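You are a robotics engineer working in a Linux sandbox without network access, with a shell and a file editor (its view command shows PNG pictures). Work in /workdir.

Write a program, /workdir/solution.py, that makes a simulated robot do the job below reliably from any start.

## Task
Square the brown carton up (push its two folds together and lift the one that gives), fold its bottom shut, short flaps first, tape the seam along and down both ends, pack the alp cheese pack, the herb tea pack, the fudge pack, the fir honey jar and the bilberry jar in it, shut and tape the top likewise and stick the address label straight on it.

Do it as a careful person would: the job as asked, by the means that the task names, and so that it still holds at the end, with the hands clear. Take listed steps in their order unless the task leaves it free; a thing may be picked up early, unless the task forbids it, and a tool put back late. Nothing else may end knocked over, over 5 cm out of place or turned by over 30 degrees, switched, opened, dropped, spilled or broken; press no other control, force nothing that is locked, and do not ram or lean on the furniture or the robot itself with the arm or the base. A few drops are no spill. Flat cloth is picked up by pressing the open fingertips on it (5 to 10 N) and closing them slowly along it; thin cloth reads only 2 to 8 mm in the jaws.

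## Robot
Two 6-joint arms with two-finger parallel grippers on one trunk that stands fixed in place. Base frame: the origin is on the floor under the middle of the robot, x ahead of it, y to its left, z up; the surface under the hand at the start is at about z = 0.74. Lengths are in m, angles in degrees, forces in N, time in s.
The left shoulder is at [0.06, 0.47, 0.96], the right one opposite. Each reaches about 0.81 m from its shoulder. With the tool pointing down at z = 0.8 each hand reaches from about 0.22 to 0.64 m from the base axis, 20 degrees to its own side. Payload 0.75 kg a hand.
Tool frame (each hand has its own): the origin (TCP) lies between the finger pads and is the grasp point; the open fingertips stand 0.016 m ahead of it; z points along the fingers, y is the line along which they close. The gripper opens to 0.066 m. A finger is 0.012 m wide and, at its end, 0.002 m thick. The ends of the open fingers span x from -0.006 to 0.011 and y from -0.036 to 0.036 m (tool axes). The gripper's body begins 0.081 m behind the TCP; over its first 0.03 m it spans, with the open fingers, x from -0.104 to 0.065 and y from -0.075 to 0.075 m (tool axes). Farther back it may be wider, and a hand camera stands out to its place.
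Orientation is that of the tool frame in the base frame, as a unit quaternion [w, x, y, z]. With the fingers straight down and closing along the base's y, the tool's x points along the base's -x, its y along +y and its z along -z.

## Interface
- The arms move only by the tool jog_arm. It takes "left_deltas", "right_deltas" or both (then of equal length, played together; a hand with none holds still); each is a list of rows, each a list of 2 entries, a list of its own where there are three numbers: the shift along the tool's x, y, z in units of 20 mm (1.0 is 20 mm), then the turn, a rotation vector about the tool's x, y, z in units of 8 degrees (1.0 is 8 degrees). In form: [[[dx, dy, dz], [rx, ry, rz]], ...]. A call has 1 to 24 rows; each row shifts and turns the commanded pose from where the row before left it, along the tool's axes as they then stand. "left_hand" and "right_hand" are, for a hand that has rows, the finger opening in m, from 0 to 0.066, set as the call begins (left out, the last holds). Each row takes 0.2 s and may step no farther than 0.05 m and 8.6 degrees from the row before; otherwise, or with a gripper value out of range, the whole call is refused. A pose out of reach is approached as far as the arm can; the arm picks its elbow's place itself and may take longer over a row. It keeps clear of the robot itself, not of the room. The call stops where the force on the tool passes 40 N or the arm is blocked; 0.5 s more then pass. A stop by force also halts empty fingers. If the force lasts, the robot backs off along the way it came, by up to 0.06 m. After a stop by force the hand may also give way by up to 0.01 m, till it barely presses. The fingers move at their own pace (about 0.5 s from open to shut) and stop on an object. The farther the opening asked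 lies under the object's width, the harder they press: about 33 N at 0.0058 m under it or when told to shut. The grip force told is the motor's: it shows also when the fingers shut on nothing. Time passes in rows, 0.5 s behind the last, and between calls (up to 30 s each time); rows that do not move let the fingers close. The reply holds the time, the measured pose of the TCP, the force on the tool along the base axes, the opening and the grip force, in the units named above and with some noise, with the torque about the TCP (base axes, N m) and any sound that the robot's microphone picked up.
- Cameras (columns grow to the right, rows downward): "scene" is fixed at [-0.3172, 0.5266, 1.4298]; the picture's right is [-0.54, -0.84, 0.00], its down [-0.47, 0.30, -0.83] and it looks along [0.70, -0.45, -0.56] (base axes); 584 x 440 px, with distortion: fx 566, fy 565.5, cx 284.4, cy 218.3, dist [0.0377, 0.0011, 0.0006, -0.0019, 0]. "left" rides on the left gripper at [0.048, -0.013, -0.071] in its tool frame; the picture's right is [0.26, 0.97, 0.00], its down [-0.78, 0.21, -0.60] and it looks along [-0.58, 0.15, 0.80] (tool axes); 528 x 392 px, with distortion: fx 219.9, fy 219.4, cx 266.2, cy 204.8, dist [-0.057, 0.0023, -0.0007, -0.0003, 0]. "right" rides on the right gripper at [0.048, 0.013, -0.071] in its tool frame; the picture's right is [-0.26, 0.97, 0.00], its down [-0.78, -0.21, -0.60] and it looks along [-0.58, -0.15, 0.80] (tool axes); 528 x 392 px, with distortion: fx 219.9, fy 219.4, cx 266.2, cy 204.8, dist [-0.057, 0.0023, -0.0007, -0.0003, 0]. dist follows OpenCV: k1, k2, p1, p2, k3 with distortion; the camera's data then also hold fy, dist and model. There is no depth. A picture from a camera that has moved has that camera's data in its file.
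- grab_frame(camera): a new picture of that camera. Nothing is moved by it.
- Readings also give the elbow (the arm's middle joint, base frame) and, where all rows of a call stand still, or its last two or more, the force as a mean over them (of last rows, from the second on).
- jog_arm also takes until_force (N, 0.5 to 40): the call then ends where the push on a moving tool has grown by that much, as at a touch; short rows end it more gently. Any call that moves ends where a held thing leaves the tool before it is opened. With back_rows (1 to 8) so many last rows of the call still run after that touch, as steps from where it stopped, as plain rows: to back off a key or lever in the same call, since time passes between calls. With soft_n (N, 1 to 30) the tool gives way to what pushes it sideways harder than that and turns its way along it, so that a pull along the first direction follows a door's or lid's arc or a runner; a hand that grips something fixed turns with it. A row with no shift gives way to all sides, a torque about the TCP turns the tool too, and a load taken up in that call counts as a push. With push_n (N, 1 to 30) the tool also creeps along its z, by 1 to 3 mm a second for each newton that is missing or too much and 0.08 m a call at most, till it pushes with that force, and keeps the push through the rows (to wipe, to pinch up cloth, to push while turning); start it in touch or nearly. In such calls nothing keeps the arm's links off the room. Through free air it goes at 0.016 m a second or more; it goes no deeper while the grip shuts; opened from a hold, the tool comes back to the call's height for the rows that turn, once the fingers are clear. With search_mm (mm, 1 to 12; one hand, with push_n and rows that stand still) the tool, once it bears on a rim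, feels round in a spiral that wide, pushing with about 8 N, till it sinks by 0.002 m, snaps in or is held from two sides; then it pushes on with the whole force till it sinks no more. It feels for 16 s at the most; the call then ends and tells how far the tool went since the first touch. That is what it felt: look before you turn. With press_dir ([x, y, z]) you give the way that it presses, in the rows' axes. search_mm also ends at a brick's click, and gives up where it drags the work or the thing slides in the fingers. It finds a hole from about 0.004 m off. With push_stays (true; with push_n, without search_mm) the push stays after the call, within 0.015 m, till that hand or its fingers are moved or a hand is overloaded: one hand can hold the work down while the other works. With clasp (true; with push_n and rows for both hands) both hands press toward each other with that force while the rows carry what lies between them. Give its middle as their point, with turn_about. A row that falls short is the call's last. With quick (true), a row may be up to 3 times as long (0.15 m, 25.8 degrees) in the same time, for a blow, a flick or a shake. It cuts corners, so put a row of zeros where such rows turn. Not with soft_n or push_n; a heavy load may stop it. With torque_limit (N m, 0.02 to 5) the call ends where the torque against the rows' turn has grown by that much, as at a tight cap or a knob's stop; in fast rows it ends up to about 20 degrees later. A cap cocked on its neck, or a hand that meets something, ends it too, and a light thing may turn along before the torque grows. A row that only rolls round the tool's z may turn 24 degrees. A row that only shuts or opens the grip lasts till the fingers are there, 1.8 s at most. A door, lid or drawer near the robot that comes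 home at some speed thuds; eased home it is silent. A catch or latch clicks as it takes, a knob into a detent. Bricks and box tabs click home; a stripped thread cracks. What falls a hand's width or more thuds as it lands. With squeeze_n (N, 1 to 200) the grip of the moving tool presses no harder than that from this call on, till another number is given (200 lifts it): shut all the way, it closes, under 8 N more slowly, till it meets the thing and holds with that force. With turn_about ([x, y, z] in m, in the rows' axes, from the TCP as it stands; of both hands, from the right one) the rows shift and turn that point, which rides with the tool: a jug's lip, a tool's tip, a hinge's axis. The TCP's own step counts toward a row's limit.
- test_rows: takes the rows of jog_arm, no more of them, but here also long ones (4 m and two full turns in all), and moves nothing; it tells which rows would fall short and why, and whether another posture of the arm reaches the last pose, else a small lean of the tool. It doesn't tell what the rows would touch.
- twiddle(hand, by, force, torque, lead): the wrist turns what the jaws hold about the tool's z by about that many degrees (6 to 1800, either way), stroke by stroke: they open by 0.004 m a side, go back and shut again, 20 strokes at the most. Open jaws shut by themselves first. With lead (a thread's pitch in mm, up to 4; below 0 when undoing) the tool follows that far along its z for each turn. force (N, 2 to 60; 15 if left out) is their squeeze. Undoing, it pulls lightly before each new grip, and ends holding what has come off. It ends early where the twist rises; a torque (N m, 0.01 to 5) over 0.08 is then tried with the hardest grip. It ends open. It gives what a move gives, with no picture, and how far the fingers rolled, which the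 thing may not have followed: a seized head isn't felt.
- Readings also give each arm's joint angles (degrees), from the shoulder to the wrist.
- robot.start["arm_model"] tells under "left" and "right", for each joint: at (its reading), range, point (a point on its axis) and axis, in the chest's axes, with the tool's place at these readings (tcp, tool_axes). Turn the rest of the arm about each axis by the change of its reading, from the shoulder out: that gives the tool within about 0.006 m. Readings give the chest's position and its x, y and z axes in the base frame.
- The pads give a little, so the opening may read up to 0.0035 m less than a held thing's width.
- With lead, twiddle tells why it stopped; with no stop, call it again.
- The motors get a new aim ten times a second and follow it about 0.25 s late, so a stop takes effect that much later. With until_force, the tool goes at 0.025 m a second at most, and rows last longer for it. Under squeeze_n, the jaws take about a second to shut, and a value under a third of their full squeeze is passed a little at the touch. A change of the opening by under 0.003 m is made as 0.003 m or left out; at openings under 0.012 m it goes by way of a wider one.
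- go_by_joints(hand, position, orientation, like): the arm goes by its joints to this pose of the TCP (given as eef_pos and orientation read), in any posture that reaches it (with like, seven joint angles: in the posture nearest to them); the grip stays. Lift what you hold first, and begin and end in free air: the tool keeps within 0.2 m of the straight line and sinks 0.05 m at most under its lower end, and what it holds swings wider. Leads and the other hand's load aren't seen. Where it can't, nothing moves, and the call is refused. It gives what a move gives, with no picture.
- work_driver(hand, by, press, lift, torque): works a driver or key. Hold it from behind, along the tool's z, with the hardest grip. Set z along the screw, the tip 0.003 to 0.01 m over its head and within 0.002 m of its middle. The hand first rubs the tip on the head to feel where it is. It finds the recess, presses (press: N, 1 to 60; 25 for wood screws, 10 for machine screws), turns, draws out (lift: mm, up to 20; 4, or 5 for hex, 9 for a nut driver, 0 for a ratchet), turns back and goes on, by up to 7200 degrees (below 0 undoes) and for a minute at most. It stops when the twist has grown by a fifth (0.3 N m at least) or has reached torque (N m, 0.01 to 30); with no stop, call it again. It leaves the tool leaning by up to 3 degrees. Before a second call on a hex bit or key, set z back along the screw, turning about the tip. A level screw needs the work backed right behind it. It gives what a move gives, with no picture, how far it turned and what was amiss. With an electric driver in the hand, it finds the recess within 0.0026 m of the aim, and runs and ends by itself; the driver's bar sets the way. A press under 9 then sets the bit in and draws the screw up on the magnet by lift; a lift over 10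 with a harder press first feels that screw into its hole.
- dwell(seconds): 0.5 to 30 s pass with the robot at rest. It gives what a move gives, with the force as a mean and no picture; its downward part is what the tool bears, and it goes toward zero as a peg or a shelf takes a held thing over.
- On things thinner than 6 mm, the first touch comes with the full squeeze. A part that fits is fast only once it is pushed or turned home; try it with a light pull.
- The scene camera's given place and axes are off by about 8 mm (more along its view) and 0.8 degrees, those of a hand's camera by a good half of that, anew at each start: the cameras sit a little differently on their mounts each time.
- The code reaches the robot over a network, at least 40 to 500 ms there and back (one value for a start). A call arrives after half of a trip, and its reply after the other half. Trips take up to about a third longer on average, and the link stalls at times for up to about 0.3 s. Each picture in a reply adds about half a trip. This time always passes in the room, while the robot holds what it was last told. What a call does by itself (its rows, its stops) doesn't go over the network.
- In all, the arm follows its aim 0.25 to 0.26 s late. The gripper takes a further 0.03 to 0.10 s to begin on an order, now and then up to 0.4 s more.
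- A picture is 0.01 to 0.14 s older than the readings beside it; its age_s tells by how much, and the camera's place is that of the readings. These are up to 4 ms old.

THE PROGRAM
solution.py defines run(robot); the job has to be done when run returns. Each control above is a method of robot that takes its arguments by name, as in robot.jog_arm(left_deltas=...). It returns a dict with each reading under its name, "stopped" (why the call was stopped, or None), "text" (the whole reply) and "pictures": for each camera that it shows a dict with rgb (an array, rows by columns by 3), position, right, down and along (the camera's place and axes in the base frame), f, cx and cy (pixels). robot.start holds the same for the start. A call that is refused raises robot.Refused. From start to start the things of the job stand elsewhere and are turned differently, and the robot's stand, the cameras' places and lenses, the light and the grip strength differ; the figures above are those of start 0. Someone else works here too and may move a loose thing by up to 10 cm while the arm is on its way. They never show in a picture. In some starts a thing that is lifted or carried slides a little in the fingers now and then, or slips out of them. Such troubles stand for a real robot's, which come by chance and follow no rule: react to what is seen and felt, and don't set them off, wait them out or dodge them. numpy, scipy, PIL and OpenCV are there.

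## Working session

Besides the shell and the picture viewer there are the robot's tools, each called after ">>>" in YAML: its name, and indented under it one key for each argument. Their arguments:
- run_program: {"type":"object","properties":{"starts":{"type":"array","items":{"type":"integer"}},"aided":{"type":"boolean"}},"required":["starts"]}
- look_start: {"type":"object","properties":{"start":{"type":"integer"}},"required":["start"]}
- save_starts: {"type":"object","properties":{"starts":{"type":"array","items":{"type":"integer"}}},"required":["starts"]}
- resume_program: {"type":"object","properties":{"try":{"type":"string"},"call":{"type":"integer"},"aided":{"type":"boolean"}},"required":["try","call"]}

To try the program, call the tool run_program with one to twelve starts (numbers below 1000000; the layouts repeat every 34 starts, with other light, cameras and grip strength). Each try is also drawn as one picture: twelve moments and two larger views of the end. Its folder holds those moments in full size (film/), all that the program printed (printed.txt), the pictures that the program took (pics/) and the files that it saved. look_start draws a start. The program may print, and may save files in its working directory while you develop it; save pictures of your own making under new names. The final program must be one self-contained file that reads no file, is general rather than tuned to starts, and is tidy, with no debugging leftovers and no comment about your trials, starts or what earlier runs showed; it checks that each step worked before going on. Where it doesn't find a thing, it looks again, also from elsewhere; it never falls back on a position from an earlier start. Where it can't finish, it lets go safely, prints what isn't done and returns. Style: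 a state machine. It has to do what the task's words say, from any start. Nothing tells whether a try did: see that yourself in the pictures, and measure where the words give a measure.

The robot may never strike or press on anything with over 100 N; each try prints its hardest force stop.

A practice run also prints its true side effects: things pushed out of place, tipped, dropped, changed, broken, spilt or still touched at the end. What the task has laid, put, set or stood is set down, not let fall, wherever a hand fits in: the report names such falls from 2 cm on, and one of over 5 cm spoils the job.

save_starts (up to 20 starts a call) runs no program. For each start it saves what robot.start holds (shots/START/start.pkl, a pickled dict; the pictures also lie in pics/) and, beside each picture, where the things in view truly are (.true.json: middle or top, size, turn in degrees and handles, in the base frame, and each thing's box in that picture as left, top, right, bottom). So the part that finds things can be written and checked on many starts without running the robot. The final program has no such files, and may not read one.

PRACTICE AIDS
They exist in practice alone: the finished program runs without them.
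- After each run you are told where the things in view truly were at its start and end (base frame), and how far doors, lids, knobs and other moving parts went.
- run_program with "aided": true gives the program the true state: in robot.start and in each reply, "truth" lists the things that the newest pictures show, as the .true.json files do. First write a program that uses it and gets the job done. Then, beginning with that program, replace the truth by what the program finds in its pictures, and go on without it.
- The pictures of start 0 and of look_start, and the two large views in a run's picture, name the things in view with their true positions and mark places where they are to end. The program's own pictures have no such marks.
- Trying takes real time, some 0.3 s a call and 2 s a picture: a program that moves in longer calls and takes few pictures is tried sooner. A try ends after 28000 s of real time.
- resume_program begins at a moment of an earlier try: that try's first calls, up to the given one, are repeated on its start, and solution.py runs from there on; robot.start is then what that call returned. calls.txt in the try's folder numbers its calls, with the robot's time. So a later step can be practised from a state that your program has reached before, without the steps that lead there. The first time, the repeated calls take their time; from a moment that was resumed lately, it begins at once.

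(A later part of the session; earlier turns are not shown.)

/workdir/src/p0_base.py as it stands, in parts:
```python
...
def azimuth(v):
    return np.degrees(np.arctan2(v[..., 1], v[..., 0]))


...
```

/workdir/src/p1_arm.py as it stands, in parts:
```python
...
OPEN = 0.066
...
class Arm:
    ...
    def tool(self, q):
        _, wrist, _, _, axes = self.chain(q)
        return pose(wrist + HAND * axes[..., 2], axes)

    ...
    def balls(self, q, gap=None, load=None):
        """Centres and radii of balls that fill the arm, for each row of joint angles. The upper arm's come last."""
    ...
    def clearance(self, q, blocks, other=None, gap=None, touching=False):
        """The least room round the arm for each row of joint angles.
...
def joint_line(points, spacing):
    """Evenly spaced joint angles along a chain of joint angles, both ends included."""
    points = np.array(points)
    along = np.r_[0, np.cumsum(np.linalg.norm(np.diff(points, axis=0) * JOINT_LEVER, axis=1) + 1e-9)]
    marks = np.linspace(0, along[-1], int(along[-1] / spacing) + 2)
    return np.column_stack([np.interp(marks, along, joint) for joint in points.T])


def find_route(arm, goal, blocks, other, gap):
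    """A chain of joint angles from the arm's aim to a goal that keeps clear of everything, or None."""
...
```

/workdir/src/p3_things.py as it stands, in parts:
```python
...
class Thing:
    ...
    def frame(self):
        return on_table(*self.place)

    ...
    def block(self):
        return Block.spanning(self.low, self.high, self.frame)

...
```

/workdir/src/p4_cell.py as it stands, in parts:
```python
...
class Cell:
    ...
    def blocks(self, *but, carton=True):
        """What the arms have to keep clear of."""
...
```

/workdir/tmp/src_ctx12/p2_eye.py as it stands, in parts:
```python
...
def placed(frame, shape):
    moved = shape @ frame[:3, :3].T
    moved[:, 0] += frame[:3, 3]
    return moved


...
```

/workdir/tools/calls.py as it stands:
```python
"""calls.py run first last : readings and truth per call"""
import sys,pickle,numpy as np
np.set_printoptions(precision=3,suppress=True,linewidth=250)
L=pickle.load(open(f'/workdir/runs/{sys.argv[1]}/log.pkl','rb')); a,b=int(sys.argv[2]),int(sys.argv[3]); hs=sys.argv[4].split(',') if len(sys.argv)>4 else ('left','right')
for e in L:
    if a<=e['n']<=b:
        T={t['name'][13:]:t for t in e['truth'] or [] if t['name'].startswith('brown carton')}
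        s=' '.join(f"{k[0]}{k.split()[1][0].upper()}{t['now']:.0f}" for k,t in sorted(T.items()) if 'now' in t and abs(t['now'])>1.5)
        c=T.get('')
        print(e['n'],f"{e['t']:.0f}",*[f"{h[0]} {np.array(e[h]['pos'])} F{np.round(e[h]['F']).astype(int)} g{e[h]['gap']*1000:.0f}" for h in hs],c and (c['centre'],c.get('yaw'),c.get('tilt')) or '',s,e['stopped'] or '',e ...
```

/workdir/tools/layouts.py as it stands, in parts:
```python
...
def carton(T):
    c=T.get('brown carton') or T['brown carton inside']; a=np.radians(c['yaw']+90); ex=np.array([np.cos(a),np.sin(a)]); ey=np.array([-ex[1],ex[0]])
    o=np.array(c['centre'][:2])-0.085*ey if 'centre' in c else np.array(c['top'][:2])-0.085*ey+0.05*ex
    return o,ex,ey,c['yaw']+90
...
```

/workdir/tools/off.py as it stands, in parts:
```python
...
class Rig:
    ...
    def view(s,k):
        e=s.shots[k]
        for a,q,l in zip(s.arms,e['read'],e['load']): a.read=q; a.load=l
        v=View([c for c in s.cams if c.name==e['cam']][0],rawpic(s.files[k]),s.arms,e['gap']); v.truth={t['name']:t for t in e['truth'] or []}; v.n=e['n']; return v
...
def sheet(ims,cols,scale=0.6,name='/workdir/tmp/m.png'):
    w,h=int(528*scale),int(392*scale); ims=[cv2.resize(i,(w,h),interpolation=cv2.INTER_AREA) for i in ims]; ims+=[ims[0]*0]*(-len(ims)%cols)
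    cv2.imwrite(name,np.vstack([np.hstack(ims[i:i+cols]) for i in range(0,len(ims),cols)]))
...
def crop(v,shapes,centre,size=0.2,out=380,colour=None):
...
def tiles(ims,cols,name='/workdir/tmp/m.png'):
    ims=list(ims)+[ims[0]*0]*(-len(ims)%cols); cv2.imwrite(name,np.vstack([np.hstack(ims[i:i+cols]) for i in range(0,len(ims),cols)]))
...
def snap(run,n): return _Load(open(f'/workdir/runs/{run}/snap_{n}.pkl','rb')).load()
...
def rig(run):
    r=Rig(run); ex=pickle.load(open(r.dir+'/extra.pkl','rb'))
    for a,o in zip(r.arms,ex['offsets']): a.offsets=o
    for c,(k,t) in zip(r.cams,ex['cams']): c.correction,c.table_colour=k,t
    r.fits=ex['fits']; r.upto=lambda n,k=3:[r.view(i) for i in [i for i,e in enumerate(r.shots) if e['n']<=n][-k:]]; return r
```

```bash
cd /workdir && cat > tmp/s1.py <<'E'
import glob,re
for f in sorted(glob.glob('runs/06[0-9]_*/printed.txt')+glob.glob('runs/07*/printed.txt')):
    L=[l.rstrip() for l in open(f) if l.strip()]
    for i,l in enumerate(L):
        if l.endswith('] fold_long_flaps'):
            seg=[]
            for m in L[i+1:]:
                if re.search(r'\] [a-z_]+$',m): break
                seg.append(m)
            held=[m for m in L[:i] if ' held ' in m]
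            b=[m for m in seg if 'true' in m]
            if not b: continue
            first=b[0].split('true')[1]; up='up 1' in first
            k='T' if up else 'B'
            g=lambda s,ks:' '.join(re.findall(r'\b[%s]%s-?\d+'%(ks,k),s))
            print(f[5:-12],k,'deep',g(held[-1],'lr') if held else '','rest',g(first,'lr'),'meas',re.findall(r'\[([^\]]*)\] sup',b[-1] if len(b)<2 else b[1])[:1],'|',[g(m,'bflr') for m in seg if ' held ' in m],'->',g(b[-1].split('true')[1],'bf'),'STOP' if any('stopped' in m for m in seg) else '', 'TR' if any('TROUBLE' in m for m in seg) else '')
E
python3 tmp/s1.py | cut -c1-200; python3 tools/calls.py 071_start0 157 163 | cut -c1-250
```

```text
067_start4 T deep lT108 rT103 rest lT87 rT88 meas ['90 52 90 51'] | ['bT90 fT90 lT90 rT90'] -> bT51 fT50  
070_start14 B deep lB144 rB144 rest lB88 rB86 meas ['90 53 90 58'] | ['bB3 fB30 lB88 rB87'] -> bB3 fB30  
070_start19 B deep lB152 rB146 rest lB89 rB84 meas ['92 -1 87 0'] | ['bB90 fB90 lB90 rB90'] -> bB50 fB50  
070_start8 B deep lB148 rB149 rest lB93 rB93 meas ['90 51 90 51'] | ['bB90 fB90 lB90 rB90'] -> bB50 fB50  
071_start0 B deep lB148 rB139 rest lB88 rB82 meas ['87 2 85 -0'] | [] ->  STOP TR
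071_start0 B deep lB148 rB139 rest lB87 rB82 meas ['87 16 83 6'] | ['bB4 fB48 lB108 rB104'] -> bB4 fB24  TR
071_start0 B deep lB108 rB104 rest lB88 rB86 meas ['90 25 88 5'] | ['bB4 fB46 lB106 rB102'] -> bB4 fB24  TR
071_start0 B deep lB106 rB102 rest lB88 rB88 meas ['88 25 89 5'] | [] -> bB4 fB24  TR
071_start13 B deep lB140 rB147 rest lB93 rB95 meas ['93 0 97 -2'] | ['bB90 fB90 lB90 rB90'] -> bB50 fB50  
071_start13 T deep lT127 rT116 rest lT75 rT67 meas ['76 -43 69 -42'] | ['bT80 fT-45 lT105 rT98', 'bT90 fT90 lT90 rT90'] -> bT49 fT49  
071_start14 B deep lB139 rB147 rest lB92 rB94 meas ['91 -0 96 -0'] | ['bB90 fB90 lB90 rB90'] -> bB50 fB50  
071_start16 B deep lB131 rB152 rest lB93 rB95 meas ['94 -1 96 -1'] | ['bB90 fB90 lB90 rB91'] -> bB50 fB50  
071_start16 T deep lT122 rT124 rest lT72 rT72 meas ['73 -43 74 -40'] | ['bT79 fT-43 lT107 rT101', 'bT90 fT90 lT90 rT90'] -> bT49 fT50  
071_start20 B deep lB131 rB152 rest lB83 rB91 meas ['84 0 93 -2'] | ['bB90 fB90 lB90 rB91'] -> bB50 fB50  
071_start27 B deep lB139 rB148 rest lB84 rB90 meas ['82 0 92 -3'] | ['bB90 fB90 lB90 rB90', 'bB50 fB90 lB90 rB90'] -> bB50 fB52  
071_start27 T deep lT127 rT118 rest lT75 rT69 meas ['76 -47 71 -48'] | ['bT85 fT-48 lT107 rT101', 'bT90 fT90 lT90 rT90'] -> bT51 fT50  
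071_start3 B deep lB140 rB147 rest lB97 rB98 meas ['98 0 97 0'] | ['bB90 fB90 lB91 rB91'] -> bB50 fB50  
071_start3 T deep lT127 rT122 rest lT75 rT71 meas ['76 -44 72 -45'] | ['bT85 fT-45 lT106 rT100', 'bT90 fT90 lT90 rT90'] -> bT51 fT49  
071_start7 B deep lB139 rB147 rest lB97 rB97 meas ['97 -0 98 -1'] | ['bB90 fB90 lB91 rB91'] -> bB50 fB50  
158 264 l [0.393 0.059 1.01 ] F[ 0 -1  2] g0 r [ 0.302 -0.151  1.01 ] F[0 0 1] g0 ([0.311, -0.122, 0.881], -25.0, 90) bW92 lB88 lW88 rB82 rW88  
159 268 l [0.4   0.022 1.008] F[-3  5  3] g0 r [ 0.34 -0.1   1.  ] F[ 0 -2  6] g0 ([0.321, -0.115, 0.881], -31.0, 90) bB17 bW91 fB34 lB88 lW89 rB84 rW89 stopped in row 16 (right hand): the force on the tool passed its limit at 40 N (the readings are 
160 269 l [0.403 0.027 1.008] F[-1  6 -2] g14 r [ 0.34  -0.101  1.001] F[-3 -4  2] g0 ([0.321, -0.116, 0.882], -31.0, 90) bB18 bW91 fB35 lB88 lW89 rB85 rW89  
161 271 l [0.389 0.039 1.075] F[ 0  0 -2] g15 r [ 0.34  -0.101  1.001] F[-1  0  0] g0 ([0.348, -0.063, 0.87], -24.0, 67) bB6 bW92 fB19 lB88 lW88 rB82 rW88  
162 273 l [0.389 0.039 1.076] F[ 0  1 -2] g15 r [ 0.34  -0.102  1.001] F[-2 -1 -2] g15 ([0.348, -0.064, 0.872], -23.0, 69) bB8 bW91 fB22 lB88 lW89 rB82 rW89  
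163 275 l [0.388 0.039 1.077] F[ 1 -2 -2] g15 r [ 0.342 -0.116  1.074] F[ 0  1 -2] g15 ([0.347, -0.07, 0.873], -22.0, 70) bB6 bW91 fB17 lB88 lW89 rB82 rW89  
```

```bash
cd /workdir && grep -h -B1 -A3 'dict_values(\[(-0.0[23][34], [-0-9.]*, [0-9]*),' runs/07*/printed.txt | grep -E 'dict_values|held' | cut -c1-200; cat > tmp/v.py <<'E'
exec(open('/workdir/tools/off.py').read())
r=rig('071_start0')
ims=[r.view(i).rgb[...,::-1] for i,e in enumerate(r.shots) if 164<=e['n']<=178]
print([(e['n'],e['cam']) for e in r.shots if 164<=e['n']<=178])
sheet(ims,3,0.75)
E
python3 tmp/v.py; ls runs/071_start0/film
```

```text
[167 278s] dict_values([(-0.024, -0.1, 180), (-0.025, 0.65, -0.25, 45)]) 2.23
[180 300s] held [0.421 0.092 0.881] az 163 up -1.00 bB4 bT5 bW92 fB48 lB108 lW88 rB104 rW88 [array([6., 10., -9]), array([3., -2., 27])]
[200 325s] dict_values([(-0.024, -0.1, 180), (-0.025, 0.65, -0.25, 45)]) 2.2
[215 347s] held [0.426 0.101 0.881] az 167 up -1.00 bB4 bT5 bW92 fB46 lB106 lW88 rB102 rW88 [array([5., 9., -6]), array([9., -4., 27])]
[515 815s] dict_values([(-0.024, 0.35, 180), (0, 0.65, -0.25, 0)]) 1.25
[531 848s] held [0.365 -0.003 0.797] az 154 up 1.00 bT80 bW91 fB90 fT-45 lT105 rB90 rT98 rW89 [array([0., 5., -4]), array([4., -0., 3])]
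[777 1187s] dict_values([(-0.024, 0.35, 180), (0, 0.65, -0.25, 0)]) 1.27
[793 1219s] held [0.397 -0.006 0.797] az 154 up 1.00 bB90 bT79 bW90 fB90 fT-43 lT107 rB90 rT101 rW90 [array([0., 2., -7]), array([2., 2., 2])]
[657 1237s] dict_values([(-0.024, 0.35, 180), (0, 0.65, -0.25, 0)]) 0.92
[674 1275s] held [0.363 0.005 0.797] az 155 up 1.00 bB90 bT85 bW92 fB90 fT-48 lT107 rB90 rT101 rW88 [array([-5., 2., -4]), array([0., -0., -1])]
[540 817s] dict_values([(-0.024, 0.35, 180), (0, 0.65, -0.25, 0)]) 1.02
[555 846s] held [0.354 -0.003 0.797] az 153 up 1.00 bB90 bT85 bW92 fB90 fT-45 lT106 rB90 rT100 rW88 [array([-3., 3., -3]), array([-1., -2., -1])]
[(165, 'left'), (166, 'right'), (167, 'scene'), (169, 'left'), (170, 'right'), (171, 'scene'), (175, 'left'), (176, 'right'), (177, 'scene')]
00_0s.png
01_39s.png
02_73s.png
03_98s.png
04_133s.png
05_186s.png
06_213s.png
07_262s.png
08_311s.png
09_339s.png
10_359s.png
11_393s.png
```

View /workdir/runs/071_start0/film.png

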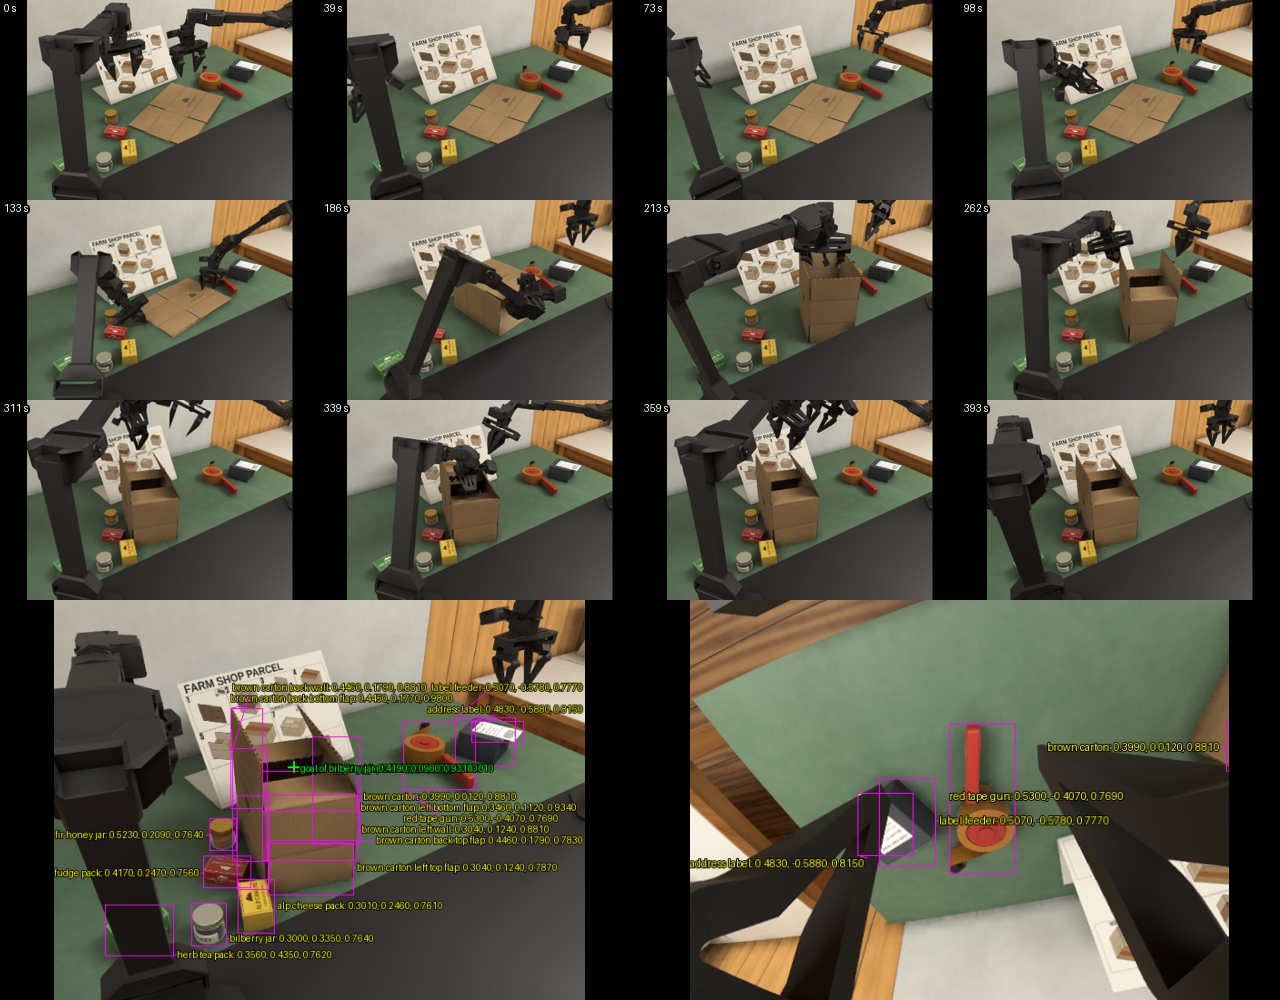

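```bash
cd /workdir && grep -h 'confirm' runs/07[01]*/printed.txt | awk '{n=$NF; s=$(NF-1); k=$4; print k, s, n}' | sort -k1,1 -k2,2n | awk '{a[$1]=a[$1] " " $2 "/" $3; c[$1]++} END{for(k in a) print k, c[k], substr(a[k],1,170)}'; cat src/p2_eye.py | sed -n '/^def rim_marks/,$p'
```

```text
tape 36  0.26/805 0.27/826 0.27/843 0.28/844 0.33/724 0.33/760 0.35/661 0.36/636 0.43/579 0.57/690 0.58/399 0.61/401 0.61/641 0.62/488 0.64/702 0.64/765 0.64/791 0.66/565 0.66/79
herb 8  0.0/164 0.26/254 0.34/256 0.34/318 0.35/122 0.41/222 0.54/294 0.61/170
fudge 9  0.32/152 0.59/132 0.67/178 0.74/134 0.76/126 0.77/214 0.82/120 0.82/190 0.84/130
fir 6  0.65/103 0.81/245 0.83/156 0.85/81 0.87/272 0.9/181
address 7  0.67/108 0.74/120 0.81/114 0.81/117 0.85/86 0.88/81 0.89/86
alp 8  0.05/188 0.3/246 0.37/186 0.51/156 0.73/214 0.79/186 0.88/308 0.89/166
bilberry 7  0.4/267 0.41/273 0.49/253 0.56/248 0.75/122 0.84/197 0.86/241
carton 156  0.1/368 0.37/216 0.4/331 0.41/183 0.42/180 0.44/305 0.46/198 0.47/246 0.47/321 0.48/314 0.48/325 0.48/329 0.5/218 0.5/223 0.51/204 0.51/373 0.52/198 0.53/247 0.53/273 0.
def rim_marks(shape, spacing):
    """Marks along the sides of all faces: the face, and the weights of its corner and sides for place and way."""
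    faces, places, ways = [], [], []
    for face, sides in enumerate(np.linalg.norm(shape[:, 1:], axis=2)):
        for k, far in itertools.product((0, 1), (0, 1)):
            count = int(sides[k] / spacing) + 1
            weights = np.ones((count, 3))
            weights[:, 1 + k], weights[:, 2 - k] = (np.arange(count) + 0.5) / count, far
            faces += [face] * count
            places.append(weights)
            ways += [np.eye(3)[1 + k]] * count
    return np.array(faces), np.vstack(places), np.array(ways)


def edges_in_sight(view, frame, shape, marks, hiders=(), creases=False):
    """The marks on a shape's outline (and creases): their numbers, their places before the camera, their
    outward normals in the picture, and which of them are on the outline."""
    faces, places, ways = marks
    shape = placed(np.linalg.inv(frame), shape)
    local = np.einsum("nk,nkj->nj", places, shape[faces])
    pixels = view.pixels(local)
    way = view.pixels(local + 0.001 * unit(np.einsum("nk,nkj->nj", ways, shape[faces]))) - pixels
    index = np.flatnonzero((local[:, 2] > 0.04)
                           & (np.linalg.norm(way, axis=1) > 0.0003 * view.focus[0] / np.abs(local[:, 2])))
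    depth, pixels, normals = local[index, 2], pixels[index], unit(way[index])[:, ::-1] * (1, -1)
    ahead, behind = (np.isfinite(first_hit(shape, view.rays(pixels + k * normals))) for k in (0.7, -0.7))
    normals[ahead] *= -1
    outline = ahead != behind
    keep = outline & np.isinf(first_hit(shape, view.rays(pixels + 3.5 * normals)))
    if creases:
        keep |= ahead & behind & (first_hit(shape, view.rays(pixels)) > depth - 0.008)
    if len(hiders):
        nearer = [first_hit(placed(np.linalg.inv(frame), hiders), view.rays(pixels + k * normals)) for k in (-3, 3)]
        keep &= np.minimum(*nearer) > depth
    return index[keep], local[index[keep]], normals[keep], outline[keep]


def outline_score(views, colour, shape, shifts):
    """For each of several shifts of a shape, how well the colour lies inside its outline and not outside."""
    score = 0
    for view in views:
        frame = view.frame()
        _, local, normals, _ = edges_in_sight(view, frame, shape, rim_marks(shape, 0.025))
        points, outward = carry(frame, local) + shifts[:, None], normals @ frame[:3, :2].T
        (inner, inner_clear), (outer, outer_clear) = (view.seen(colour, points + k * outward) for k in (-0.012, 0.012))
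        score = score + ((1.3 * inner - outer - 0.3) * inner_clear * outer_clear).sum(1)
    return score


def brightness_steps(view, shape, marks):
    """How much the brightness changes, as a logarithm, at each of the marks in plain view."""
    _, local, normals, _ = edges_in_sight(view, view.frame(), shape, marks, creases=True)
    lines = view.pixels(local)[:, None] + np.arange(-3, 4)[:, None] * normals[:, None]
    levels = view.sample(np.log(view.rgb.sum(2) + 30.0), lines)[(view.sample(view.open, lines) > 0.9).all(1)]
    return np.abs(levels[:, 2:] - levels[:, :-2]).max(1, initial=0)


def find_edges(view, frame, shape, marks, colour, reach, hiders, creases):
    """Pairs the marks in view with edges in a picture.

    Returns their numbers, their normals, how far out each one's edge lies, the trust in that, and which are outline.
    """
    index, local, normals, outline = edges_in_sight(view, frame, shape, marks, hiders, creases)
    keep = view.sample(view.open, view.pixels(local)) > 0.9
    index, depth, pixels, normals, outline = (a[keep] for a in (index, local[:, 2], view.pixels(local), normals, outline))
    if not len(index):
        return index, normals, np.zeros(0), np.zeros(0), outline
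    span = int(np.clip(reach * view.focus[0] / np.median(depth), 3, 45))
    steps = np.arange(-span - 3, span + 4)
    lines = pixels[:, None] + steps[:, None] * normals[:, None]
    like, clear = view.sample(view.likeness(colour), lines), view.sample(view.open, lines) > 0.9
    rgb = np.stack([view.sample(view.rgb[..., k].astype(np.float32), lines) for k in range(3)], -1) + 10
    slope = np.linalg.norm(rgb[:, 2:] - rgb[:, :-2], axis=2) / np.linalg.norm(rgb[:, 1:-1], axis=2)
    inner, outer = (like[:, :-6] + like[:, 1:-5]) / 2, (like[:, 5:-1] + like[:, 6:]) / 2
    strength = np.minimum(slope[:, 2:-2] / 0.15, 1)
    trust = np.maximum(outline[:, None] * (inner - outer) * np.sqrt(strength), creases * 0.6 * strength * inner * outer)
    trust *= clear[:, :-6] & clear[:, 6:] & (slope[:, 2:-2] >= np.maximum(slope[:, 1:-3], slope[:, 3:-1]))
    best = np.argmax(trust * (1 - 0.5 * (steps[3:-3] / span) ** 2) * (1 + slope[:, 2:-2]), 1)
    rows = np.arange(len(index))
    before, peak, after = (slope[rows, best + k] for k in (1, 2, 3))
    offsets = steps[best + 3] + np.clip(0.5 * (after - before) / (2 * peak - before - after + 1e-6), -0.5, 0.5)
    return index, normals, offsets, np.where(trust[rows, best] > 0.25, trust[rows, best], 0), outline


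@dataclass
class Fit:
    values: np.ndarray
    spread: np.ndarray      # the standard deviation of each value
    support: float          # the share of the outline in view that lies on an edge
    marks: int              # how many marks of the outline are in view


SLACK = vec(0.002, 0.002, 0.002, 0.35, 0.35, 0.35)


def fit(views, model, colour, start, spread, reach=0.03, spacing=0.008, hiders=(), creases=False, place=None):
    """Finds the values for which the shape model(values) best matches the edges in some views.

    start and spread are what is known beforehand, and reach is how far off the shape may be at first.
    place(view, values) gives the cameras' poses where those are sought too. Each view may also slip a little.
    """
    values, spread = vec(*start), vec(*spread)
    slips = np.zeros((len(views), 6))
    marks = faces, places, _ = rim_marks(model(values), spacing)
    for span in np.r_[np.geomspace(reach, 0.003, 3 + int(reach / 0.008)), 0.003]:
        trials = values + np.vstack([np.zeros(len(values)), np.diag(spread * 0.01)])
        shapes = np.array([model(trial) for trial in trials])
        stiffness, pull = np.eye(len(values)), (start - values) / spread
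        found, outline_marks, updates = 0, 0, []
        for view, slip in zip(views, slips):
            frames = np.array([place(view, trial) for trial in trials] if place else [view.frame()]) @ nudge(slip)
            index, normals, offsets, trust, outline = find_edges(view, frames[0], shapes[0], marks, colour, span,
                                                                 hiders, creases and span < 0.012)
            points = np.einsum("nk,tnkj->tnj", places[index], shapes[:, faces[index]])
            local = (points - frames[:, None, :3, 3]) @ frames[:, :3, :3]
            local = np.concatenate([local, [within(nudge(step), local[0]) for step in np.diag(SLACK * 0.01)]])
            pixels = view.pixels(local)
            slopes = ((pixels[1:] - pixels[0]) * normals).sum(2) / 0.01
            tolerance = np.maximum(0.4 * span * view.focus[0] / local[0, :, 2], 0.8)
            weights = trust / (1 + (offsets / tolerance) ** 2) ** 2 / (2 * tolerance ** 2)
            normal, right = (slopes * weights) @ slopes.T, (slopes * weights) @ offsets
            own = np.linalg.inv(normal[-6:, -6:] + np.eye(6))
            coupling, own_pull = normal[:-6, -6:], right[-6:] - slip / SLACK
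            stiffness += normal[:-6, :-6] - coupling @ own @ coupling.T
            pull += right[:-6] - coupling @ own @ own_pull
            updates.append((own, coupling, own_pull))
            found += (outline & (trust > 0) & (np.abs(offsets) < 2)).sum()
            outline_marks += outline.sum()
        step = np.linalg.solve(stiffness, pull)
        values = values + step * spread
        slips += [own @ (own_pull - step @ coupling) * SLACK for own, coupling, own_pull in updates]
    return Fit(values, np.sqrt(np.diag(np.linalg.inv(stiffness))) * spread, found / (outline_marks + 10), outline_marks)


CELL = 0.005
GRID = np.stack(np.meshgrid(np.arange(0.05, 0.86, CELL), np.arange(-0.8, 0.8, CELL), 0, indexing="ij"), -1)[:, :, 0]
EVERYWHERE = np.ones(GRID.shape[:2], bool)


def plan_view(views, colour, height, region=EVERYWHERE):
    """The likeness to a colour over cells of a level grid, as all views that see each cell agree on it."""
    points = GRID[region] + height * Z
    total, count = 0, 0
    for view in views:
        like, clear = view.seen(colour, points)
        weight = clear * unit(points - view.frame()[:3, 3])[:, 2] ** 4
        total, count = total + weight * like, count + weight
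    plan = np.zeros(region.shape, np.float32)
    plan[region] = total / (count + 0.02)
    return plan


def spot(views, colour, outline, shape, yaws, border, region=EVERYWHERE):
    """Where a shape's footprint best covers a colour with none of it around: x, y, yaw and a score up to 1."""
    corners = shape[:, None, 0] + vec((0, 0), (1, 0), (1, 1), (0, 1)) @ shape[:, 1:]
    size = int((np.linalg.norm(corners[..., :2], axis=-1).max() + border) / CELL) + 1
    cells = cv2.dilate(np.uint8(region), np.ones((2 * size + 1,) * 2)) > 0
    tinted, solid = (plan_view(views, name, TABLE + shape[:, 0, 2].max(), cells) for name in (colour, outline))
    like = np.minimum(cv2.dilate(tinted, np.ones((5, 5))), solid)
    best = np.zeros(4)
    for yaw in yaws:
        inside = np.zeros((2 * size + 1,) * 2, np.uint8)
        for face in (corners @ spin(Z, yaw).T)[..., 1::-1] / CELL + size:
            cv2.fillConvexPoly(inside, np.round(face).astype(np.int32), 1)
        around = cv2.dilate(inside, np.ones((3, 3)), iterations=int(border / CELL)) - inside
        kernel = (inside / inside.sum() - around / around.sum()).astype(np.float32)
        score = cv2.filter2D(like, -1, kernel, borderType=cv2.BORDER_CONSTANT) * region
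        cell = np.unravel_index(score.argmax(), score.shape)
        if score[cell] > best[3]:
            best = vec(*GRID[cell][:2], yaw, score[cell])
    return best


def on_table(x, y, yaw):
    return pose((x, y, TABLE), spin(Z, yaw))
```

```bash
cd /workdir && grep -E 'thing|confirm (tape|herb|alp|carton \S+ \S+ 0.1 )' runs/071_start14/printed.txt | sed -n '1,9p' | cut -c1-180; grep -E -B2 -A4 'confirm (herb|alp).* 0\.(0|05|26) ' runs/071_start{13,27}/printed.txt | cut -c12-200; cat > tmp/v.py <<'E'
exec(open('/workdir/tools/off.py').read())
ims=[]
for run,n,s,name in (('071_start14',281,None,'gun'),('071_start27',61,None,'herb'),('071_start27',505,None,'herb'),('071_start13',336,None,'alp')):
    r=rig(run); ns=sorted(int(f.split('_')[-1][:-4]) for f in glob.glob(f'/workdir/runs/{run}/snap_*.pkl')); j=snap(run,[k for k in ns if k>=n][0])
    t=[t for t in j.goods+[j.gun] if name in t.name][0]
    for v in r.upto(n): ims.append(crop(v,[placed(t.frame,t.shape)],t.block.frame[:3,3],0.2 if name=='gun' else 0.1,260))
tiles(ims,6)
E
python3 tmp/v.py
```

```text
[40 77s] thing tape gun [0.577 -0.236 4.282] [0.67 0.66] ([0.432, -0.193, 0.769], 5.0)
[48 89s] confirm tape gun [0.001 -0 ] 0.77 548
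[56 102s] thing tape gun [0.578 -0.271 4.865] [0.71 0.85] ([0.431, -0.229, 0.769], 6.0)
[97 158s] thing tape gun [0.577 -0.273 5.117] [0.69 0.82] ([0.431, -0.229, 0.769], 6.0)
[105 168s] confirm tape gun [0.001 0.001] 0.76 775
[113 181s] thing tape gun [0.61 -0.287 -2.256] [0.73 0.86] ([0.469, -0.225, 0.769], -1.0)
[153 252s] thing tape gun [0.61 -0.286 -1.472] [0.69 0.86] ([0.469, -0.225, 0.769], -1.0)
[277 484s] thing tape gun [0.61 -0.288 -1.521] [0.73 0.74] ([0.469, -0.225, 0.769], -1.0)
[281 489s] confirm tape gun [0.001 0.003] 0.26 805
art13/printed.txt-[332 559s] thing alp cheese pack [0.46 0.291 76.57 ] [0.89 0.94] ([0.462, 0.295, 0.761], 77.0)
art13/printed.txt-[332 559s] alp cheese pack (180, 18, 0)
art13/printed.txt:[336 562s] confirm alp cheese pack [-0 -0] 0.05 188
art13/printed.txt-While trying to take up the goods: the alp cheese pack has been moved.
art13/printed.txt-[336 562s] TROUBLE [('pick', 2327), ('take', 2272), ('approach', 1323)]
art13/printed.txt-[340 569s] pick
art13/printed.txt-[343 570s] thing alp cheese pack False False ([0.463, 0.349, 0.761], 78.0)

art27/printed.txt-[57 121s] thing herb tea pack [0.35 0.178 19.219] [0.72 0.47] ([0.353, 0.177, 0.762], -159.0)
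art27/printed.txt-[57 121s] herb tea pack (0, 0, 0)
art27/printed.txt:[61 126s] confirm herb tea pack [0 -0] 0.0 164
art27/printed.txt-While trying to bring the goods within easy reach: the herb tea pack has been moved.
art27/printed.txt-[61 126s] TROUBLE [('gather', 2314), ('shift_thing', 2303), ('take', 2272)]
art27/printed.txt-[65 134s] gather
art27/printed.txt-[68 137s] thing herb tea pack False False ([0.444, 0.172, 0.762], -159.0)

art27/printed.txt-[501 973s] thing herb tea pack [0.382 0.247 29.847] [0.74 0.53] ([0.376, 0.244, 0.762], -150.0)
art27/printed.txt-[501 973s] herb tea pack (0, 12, 0)
art27/printed.txt:[505 980s] confirm herb tea pack [-0.001 -0.001] 0.26 254
art27/printed.txt-While trying to take up the goods: the herb tea pack has been moved.
art27/printed.txt-[505 980s] TROUBLE [('pick', 2327), ('take', 2272), ('approach', 1323)]
art27/printed.txt-[509 989s] pick
art27/printed.txt-[512 991s] thing herb tea pack [0.376 0.245 29.044] [0.74 0.77] ([0.376, 0.244, 0.762], -150.0)
```

View /workdir/tmp/m.png

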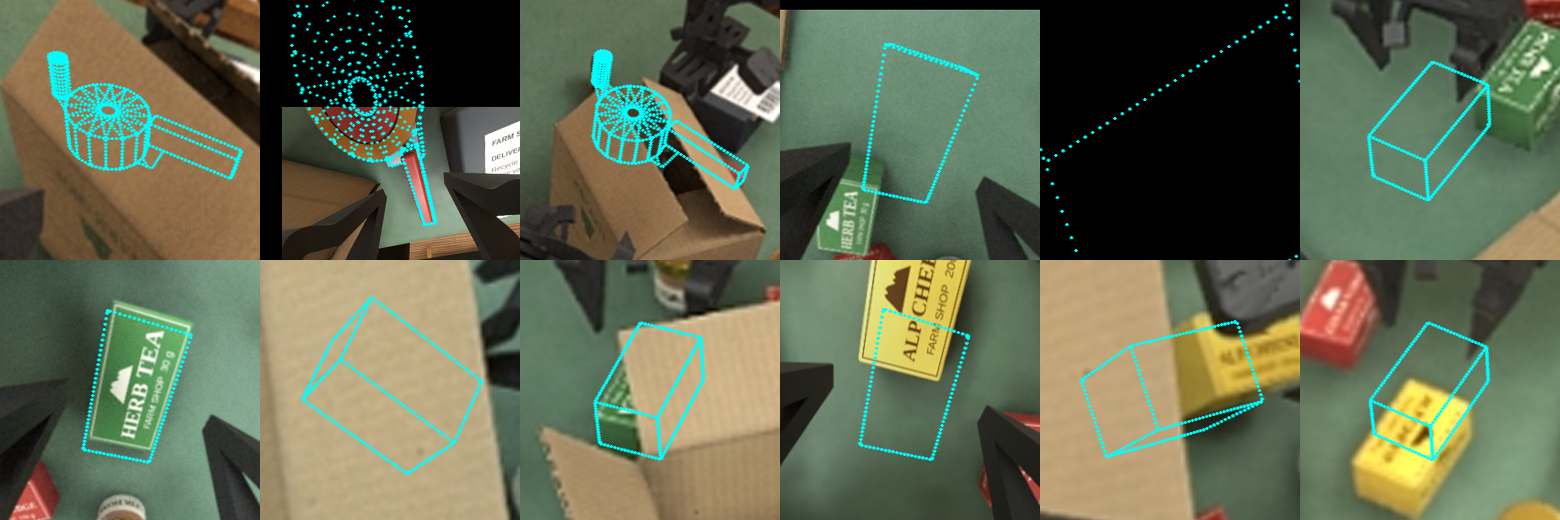

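```bash
cd /workdir && grep -n -E -B6 -A8 'bilberry jar is not in the hand' runs/071_start{16,20}/printed.txt | cut -c20-220; python3 tools/calls.py 071_start16 704 716 left | cut -c1-150; python3 tools/calls.py 071_start20 640 662 left | cut -c1-150; cat > tmp/v.py <<'E'
exec(open('/workdir/tools/off.py').read())
ims=[]
for run,a,b in (('071_start16',700,725),('071_start20',634,664)):
    r=rig(run)
    ks=[i for i,e in enumerate(r.shots) if a<=e['n']<=b and e['cam']=='left'][:4]; print([r.shots[k]['n'] for k in ks])
    ims+=[r.view(k).rgb[...,::-1] for k in ks]+[np.zeros((9,9,3),np.uint8)]*(4-len(ks))
sheet(ims,4,0.7)
E
python3 tmp/v.py
```

```text
inted.txt-249-[697 1074s] lag [1 -0 3] [0.6 0.1 0.2]
inted.txt-250-[702 1078s] put fir honey jar [-69 44 -25] yaw 13 box [397 -6 797] 154 {'tilt': 0, 'foot_top_z': [0.747, 0.796]}
inted.txt-251-[702 1078s] pick
inted.txt-252-[705 1083s] thing bilberry jar [0.413 0.438 0 ] [0.74 0.9 ] ([0.419, 0.435, 0.764], -85.0)
inted.txt-253-[705 1083s] bilberry jar (300, 18, 0)
inted.txt-254-[709 1086s] confirm bilberry jar [0 0] 0.86 241
inted.txt:255:While trying to take up the goods: the bilberry jar is not in the hand.
inted.txt-256-[712 1093s] TROUBLE [('pick', 2327), ('take', 2277), ('check_grip', 2346)]
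inted.txt-257-[716 1099s] pick
inted.txt-258-[719 1101s] thing bilberry jar False False ([0.392, 0.343, 0.765], -87.0)
inted.txt-259-[725 1108s] thing bilberry jar [0.386 0.344 0 ] [0.71 0.55] ([0.392, 0.343, 0.765], -87.0)
inted.txt-260-[728 1113s] thing bilberry jar [0.387 0.345 0 ] [0.66 0.9 ] ([0.392, 0.343, 0.765], -87.0)
inted.txt-261-[728 1113s] bilberry jar (315, 18, 0)
inted.txt-262-[732 1116s] confirm bilberry jar [0 -0] 0.4 267
inted.txt-263-[736 1124s] put

inted.txt-216-[630 1210s] lag [-3 1 -2] [1.1 -0.4 0.1]
inted.txt-217-[635 1215s] put fir honey jar [-60 45 -25] yaw 46 box [365 11 797] 159 {'tilt': 0, 'foot_top_z': [0.747, 0.796]}
inted.txt-218-[635 1215s] pick
inted.txt-219-[638 1221s] thing bilberry jar [0.53 0.508 0 ] [0.52 0.53] ([0.531, 0.507, 0.764], 172.0)
inted.txt-220-[638 1221s] bilberry jar (255, -30, 0)
inted.txt-221-[642 1228s] confirm bilberry jar [0 0.002] 0.41 273
inted.txt:222:While trying to take up the goods: the bilberry jar is not in the hand.
inted.txt-223-[645 1240s] TROUBLE [('pick', 2327), ('take', 2277), ('check_grip', 2346)]
inted.txt-224-[649 1247s] pick
inted.txt-225-[652 1252s] thing bilberry jar [0.54 0.483 0 ] [0.31 0.62] ([0.541, 0.477, 0.765], -170.0)
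inted.txt-226-[652 1252s] bilberry jar (270, -30, 0)
inted.txt-227-[656 1258s] confirm bilberry jar [0 -0.002] 0.49 253
inted.txt-228-[660 1269s] put
inted.txt-229-[663 1270s] box [0.369 0.012 0.798] az 159 sh 92 [-40 -45 -45 -45] sup 0.10 | true [0.463 0.292 0.798] az 7 up 1.00 bB90 bW92 fB90 fT-54 lB90 lW88 rB90 rT-46 rW88
inted.txt-230-[663 1270s] box [0.335 0.002 0.798] az 150 sh 94 [-40 -45 -45 -45] sup 0.29 | true [0.463 0.292 0.798] az 7 up 1.00 bB90 bW92 fB90 fT-54 lB90 lW88 rB90 rT-46 rW88
706 1086 l [0.421 0.43  0.845] F[1 0 1] g66 ([0.434, 0.073, 0.797], -26.0, 90) bB90 bT-45 bW90 fT-43 lT-44 rB90 rT-45 rW90  
710 1088 l [0.419 0.431 0.786] F[-1  0  2] g66 ([0.434, 0.073, 0.797], -26.0, 90) bB90 bT-45 bW90 fT-43 lT-44 rB90 rT-45 rW90  
711 1092 l [0.419 0.431 0.786] F[0 0 0] g0 ([0.434, 0.073, 0.797], -26.0, 90) bB90 bT-45 bW90 fT-43 lT-44 rB90 rT-45 rW90  
712 1093 l [0.419 0.431 0.785] F[0 0 2] g0 ([0.434, 0.073, 0.797], -26.0, 90) bB90 bT-45 bW90 fT-43 lT-44 rB90 rT-45 rW90  
713 1095 l [0.418 0.431 0.785] F[0 0 0] g15 ([0.434, 0.073, 0.797], -26.0, 90) bB90 bT-45 bW90 fT-43 lT-44 rB90 rT-45 rW90  
714 1097 l [0.427 0.42  0.864] F[ 0  0 -3] g15 ([0.434, 0.073, 0.797], -26.0, 90) bB90 bT-45 bW90 fT-43 lT-44 rB90 rT-45 rW90  
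715 1098 l [0.427 0.42  0.865] F[ 0  1 -2] g15 ([0.434, 0.073, 0.797], -26.0, 90) bB90 bT-45 bW90 fT-43 lT-44 rB90 rT-45 rW90  
716 1099 l [0.428 0.42  0.865] F[ 1  0 -2] g15 ([0.434, 0.073, 0.797], -26.0, 90) bB90 bT-45 bW90 fT-43 lT-44 rB90 rT-45 rW90  
643 1232 l [0.538 0.524 0.817] F[-10   6  33] g66 ([0.435, 0.432, 0.788], 11.0, 58) bB90 bW92 fB90 fT-98 lB90 rB90 rT-46 rW88  
644 1239 l [0.54  0.524 0.809] F[-4  6 24] g37 ([0.446, 0.42, 0.781], 7.0, 46) bB90 bW92 fB90 fT-78 lB90 rB90 rT-45 rW88  
645 1240 l [0.54  0.524 0.808] F[-3  6 24] g37 ([0.446, 0.42, 0.781], 7.0, 46) bB90 bW92 fB90 fT-78 lB90 rB90 rT-45 rW88  
646 1242 l [0.541 0.527 0.808] F[-3  0  0] g52 ([0.444, 0.419, 0.779], 8.0, 43) bB90 bW92 fB90 fT-73 lB90 rB90 rT-45 rW88  
647 1244 l [0.542 0.545 0.874] F[ 0  0 -2] g52 ([0.45, 0.378, 0.797], 8.0, 90) bB90 bT-44 fB90 fT-54 lB90 rB90 rT-46 rW88  
648 1246 l [0.541 0.545 0.875] F[ 0  0 -2] g52 ([0.45, 0.378, 0.797], 8.0, 90) bB90 bT-44 fB90 fT-54 lB90 rB90 rT-46 rW88  
649 1247 l [0.542 0.546 0.876] F[ 0  1 -2] g52 ([0.45, 0.378, 0.797], 8.0, 90) bB90 bT-44 fB90 fT-54 lB90 rB90 rT-46 rW88  
650 1252 l [0.54  0.52  0.897] F[ 6  1 -2] g66 ([0.45, 0.378, 0.797], 8.0, 90) bB90 bT-44 fB90 fT-54 lB90 rB90 rT-46 rW88  
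653 1258 l [0.545 0.488 0.853] F[0 0 2] g66 ([0.45, 0.378, 0.797], 8.0, 90) bB90 bW92 fB90 fT-54 lB90 lT-46 lW88 rB90 rT-46 rW88  
657 1262 l [0.543 0.489 0.792] F[1 0 2] g66 ([0.45, 0.378, 0.797], 8.0, 90) bB90 bW92 fB90 fT-54 lB90 lW88 rB90 rT-46 rW88  
658 1264 l [0.543 0.489 0.79 ] F[-1  0  4] g50 ([0.45, 0.378, 0.797], 8.0, 90) bB90 bW92 fB90 fT-54 lB90 lW88 rB90 rT-46 rW88  
659 1266 l [0.543 0.489 0.79 ] F[0 0 5] g50 ([0.45, 0.378, 0.797], 8.0, 90) bB90 bW92 fB90 fT-54 lB90 lW88 rB90 rT-46 rW88  
660 1269 l [0.543 0.489 0.87 ] F[ 0  0 -4] g50 ([0.45, 0.378, 0.797], 8.0, 90) bB90 bW92 fB90 fT-54 lB90 lW88 rB90 rT-46 rW88  
661 1270 l [0.543 0.489 0.871] F[ 1  1 -4] g50 ([0.45, 0.378, 0.797], 8.0, 90) bB90 bW92 fB90 fT-54 lB90 lW88 rB90 rT-46 rW88  
[700, 704, 707, 718]
[637, 640, 651, 654]
```

View /workdir/tmp/m.png

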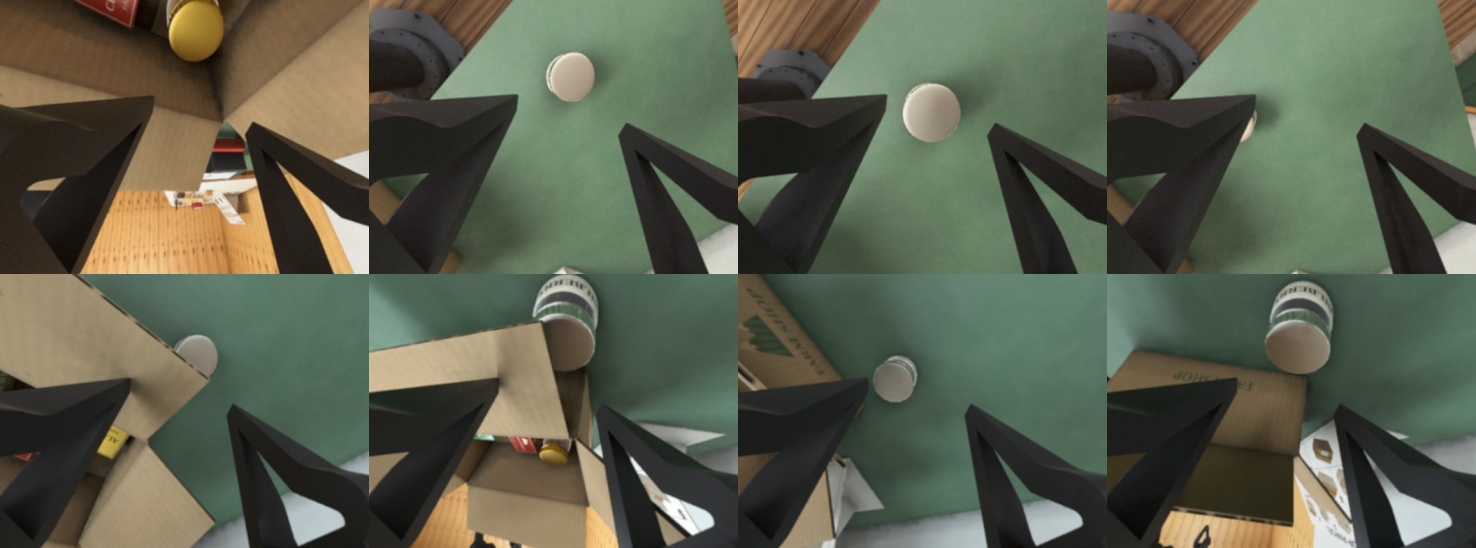

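```bash
cd /workdir && python3 tools/calls.py 071_start20 628 639 | cut -c1-200; cat > tmp/v.py <<'E'
exec(open('/workdir/tools/off.py').read())
j=snap('071_start20',635); print(j.carton.frame[:3,3],azimuth(j.carton.frame[:3,0]),j.carton.upper, j.left.aim, j.left.gap)
L=pickle.load(open('/workdir/runs/071_start20/log.pkl','rb'))
e=[e for e in L if e['n']==636][0]; goal=e['left']['aim']; print(goal)
a=j.left; R=find_route(a,goal,j.blocks(),j.right.balls(j.right.aim),OPEN); print(R)
line=joint_line(R,0.035)
for q in line: print(a.tool(q)[:3,3],a.tool(q)[:3,2],a.clearance(q,j.carton.blocks,None,OPEN))
r=rig('071_start20'); ks=[i for i,e in enumerate(r.shots) if 625<=e['n']<=638]; print([(r.shots[k]['n'],r.shots[k]['cam']) for k in ks]); sheet([r.view(k).rgb[...,::-1] for k in ks],4,0.7)
E
python3 tmp/v.py
```

```text
628 1206 l [ 0.412 -0.047  0.866] F[-5  5  0] g49 r [ 0.408 -0.078  1.053] F[1 0 0] g66 ([0.396, 0.093, 0.797], -22.0, 90) bB90 bT-44 bW92 fB90 fT-44 lB90 rB90 rT-47 rW88  
629 1207 l [ 0.409 -0.045  0.862] F[ 3 -3 -2] g49 r [ 0.408 -0.077  1.054] F[ 2  1 -1] g66 ([0.396, 0.093, 0.797], -22.0, 90) bB90 bT-44 bW92 fB90 fT-44 lB90 rB90 rT-47 rW88  
630 1210 l [ 0.409 -0.043  0.8  ] F[1 0 0] g49 r [ 0.407 -0.077  1.054] F[1 3 0] g66 ([0.396, 0.093, 0.797], -22.0, 90) bB90 bT-44 bW92 fB90 lB90 lW88 rB90 rT-47 rW88  
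631 1212 l [ 0.409 -0.043  0.799] F[0 0 0] g60 r [ 0.407 -0.077  1.055] F[ 2  1 -1] g66 ([0.396, 0.093, 0.797], -22.0, 90) bB90 bT-44 bW92 fB90 lB90 lW88 rB90 rT-47 rW88  
632 1215 l [ 0.408 -0.043  0.9  ] F[ 0 -1 -3] g60 r [ 0.407 -0.077  1.055] F[1 0 1] g66 ([0.396, 0.093, 0.797], -22.0, 90) bB90 bT-44 bW92 fB90 fT-44 lB90 rB90 rT-47 rW88  
636 1221 l [0.534 0.467 0.895] F[ 2 -2  2] g66 r [ 0.407 -0.077  1.057] F[ 1  1 -1] g66 ([0.448, 0.377, 0.797], 22.0, 90) bB90 bT-44 bW92 fB90 fT-62 rB90 rT-47 rW88  
639 1228 l [0.535 0.512 0.852] F[-3 -2  5] g66 r [ 0.406 -0.077  1.057] F[1 1 1] g66 ([0.435, 0.424, 0.793], 13.0, 70) bB90 bW92 fB90 fT-87 lB90 rB90 rT-47 rW88  
[0.367 0.014 0.798] 158.22119947724303 [-39.89  -45.317 -45.397 -44.712] [ 51.285  40.67   62.37   18.773  52.038 -38.831] 0.06
[  5.141  32.765  73.686 -14.197  81.04  -36.342]
[[ 51.285  40.67   62.37   18.773  52.038 -38.831]
 [ 48.193  41.607  62.459  18.35   52.139 -39.494]
 [ 29.062  33.485  69.657   1.405  66.03  -37.339]
 [ 14.785  31.421  72.921  -8.886  75.416 -36.443]
 [  5.141  32.765  73.686 -14.197  81.04  -36.342]]
[ 0.408 -0.045  0.908] [ 0.071 -0.495 -0.866] [0.035]
[ 0.438 -0.019  0.897] [ 0.093 -0.467 -0.879] [0.024]
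[0.46  0.014 0.898] [ 0.114 -0.414 -0.903] [0.025]
[0.479 0.049 0.9  ] [ 0.13  -0.359 -0.924] [0.016]
[0.497 0.085 0.902] [ 0.143 -0.301 -0.943] [-0.004]
[0.512 0.122 0.905] [ 0.152 -0.241 -0.959] [-0.003]
[0.524 0.16  0.908] [ 0.155 -0.179 -0.972] [0.005]
[0.534 0.198 0.912] [ 0.154 -0.116 -0.981] [0.041]
[0.543 0.238 0.911] [ 0.139 -0.052 -0.989] [0.075]
[0.549 0.279 0.911] [ 0.117  0.01  -0.993] [0.11]
[0.551 0.32  0.911] [ 0.089  0.071 -0.993] [0.145]
[0.551 0.361 0.912] [ 0.055  0.128 -0.99 ] [0.152]
[0.55  0.4   0.909] [ 0.01   0.176 -0.984] [0.149]
[0.545 0.438 0.906] [-0.043  0.217 -0.975] [0.145]
[0.539 0.476 0.902] [-0.1    0.252 -0.963] [0.142]
[(633, 'left'), (634, 'right'), (635, 'scene'), (637, 'left'), (638, 'scene')]
```

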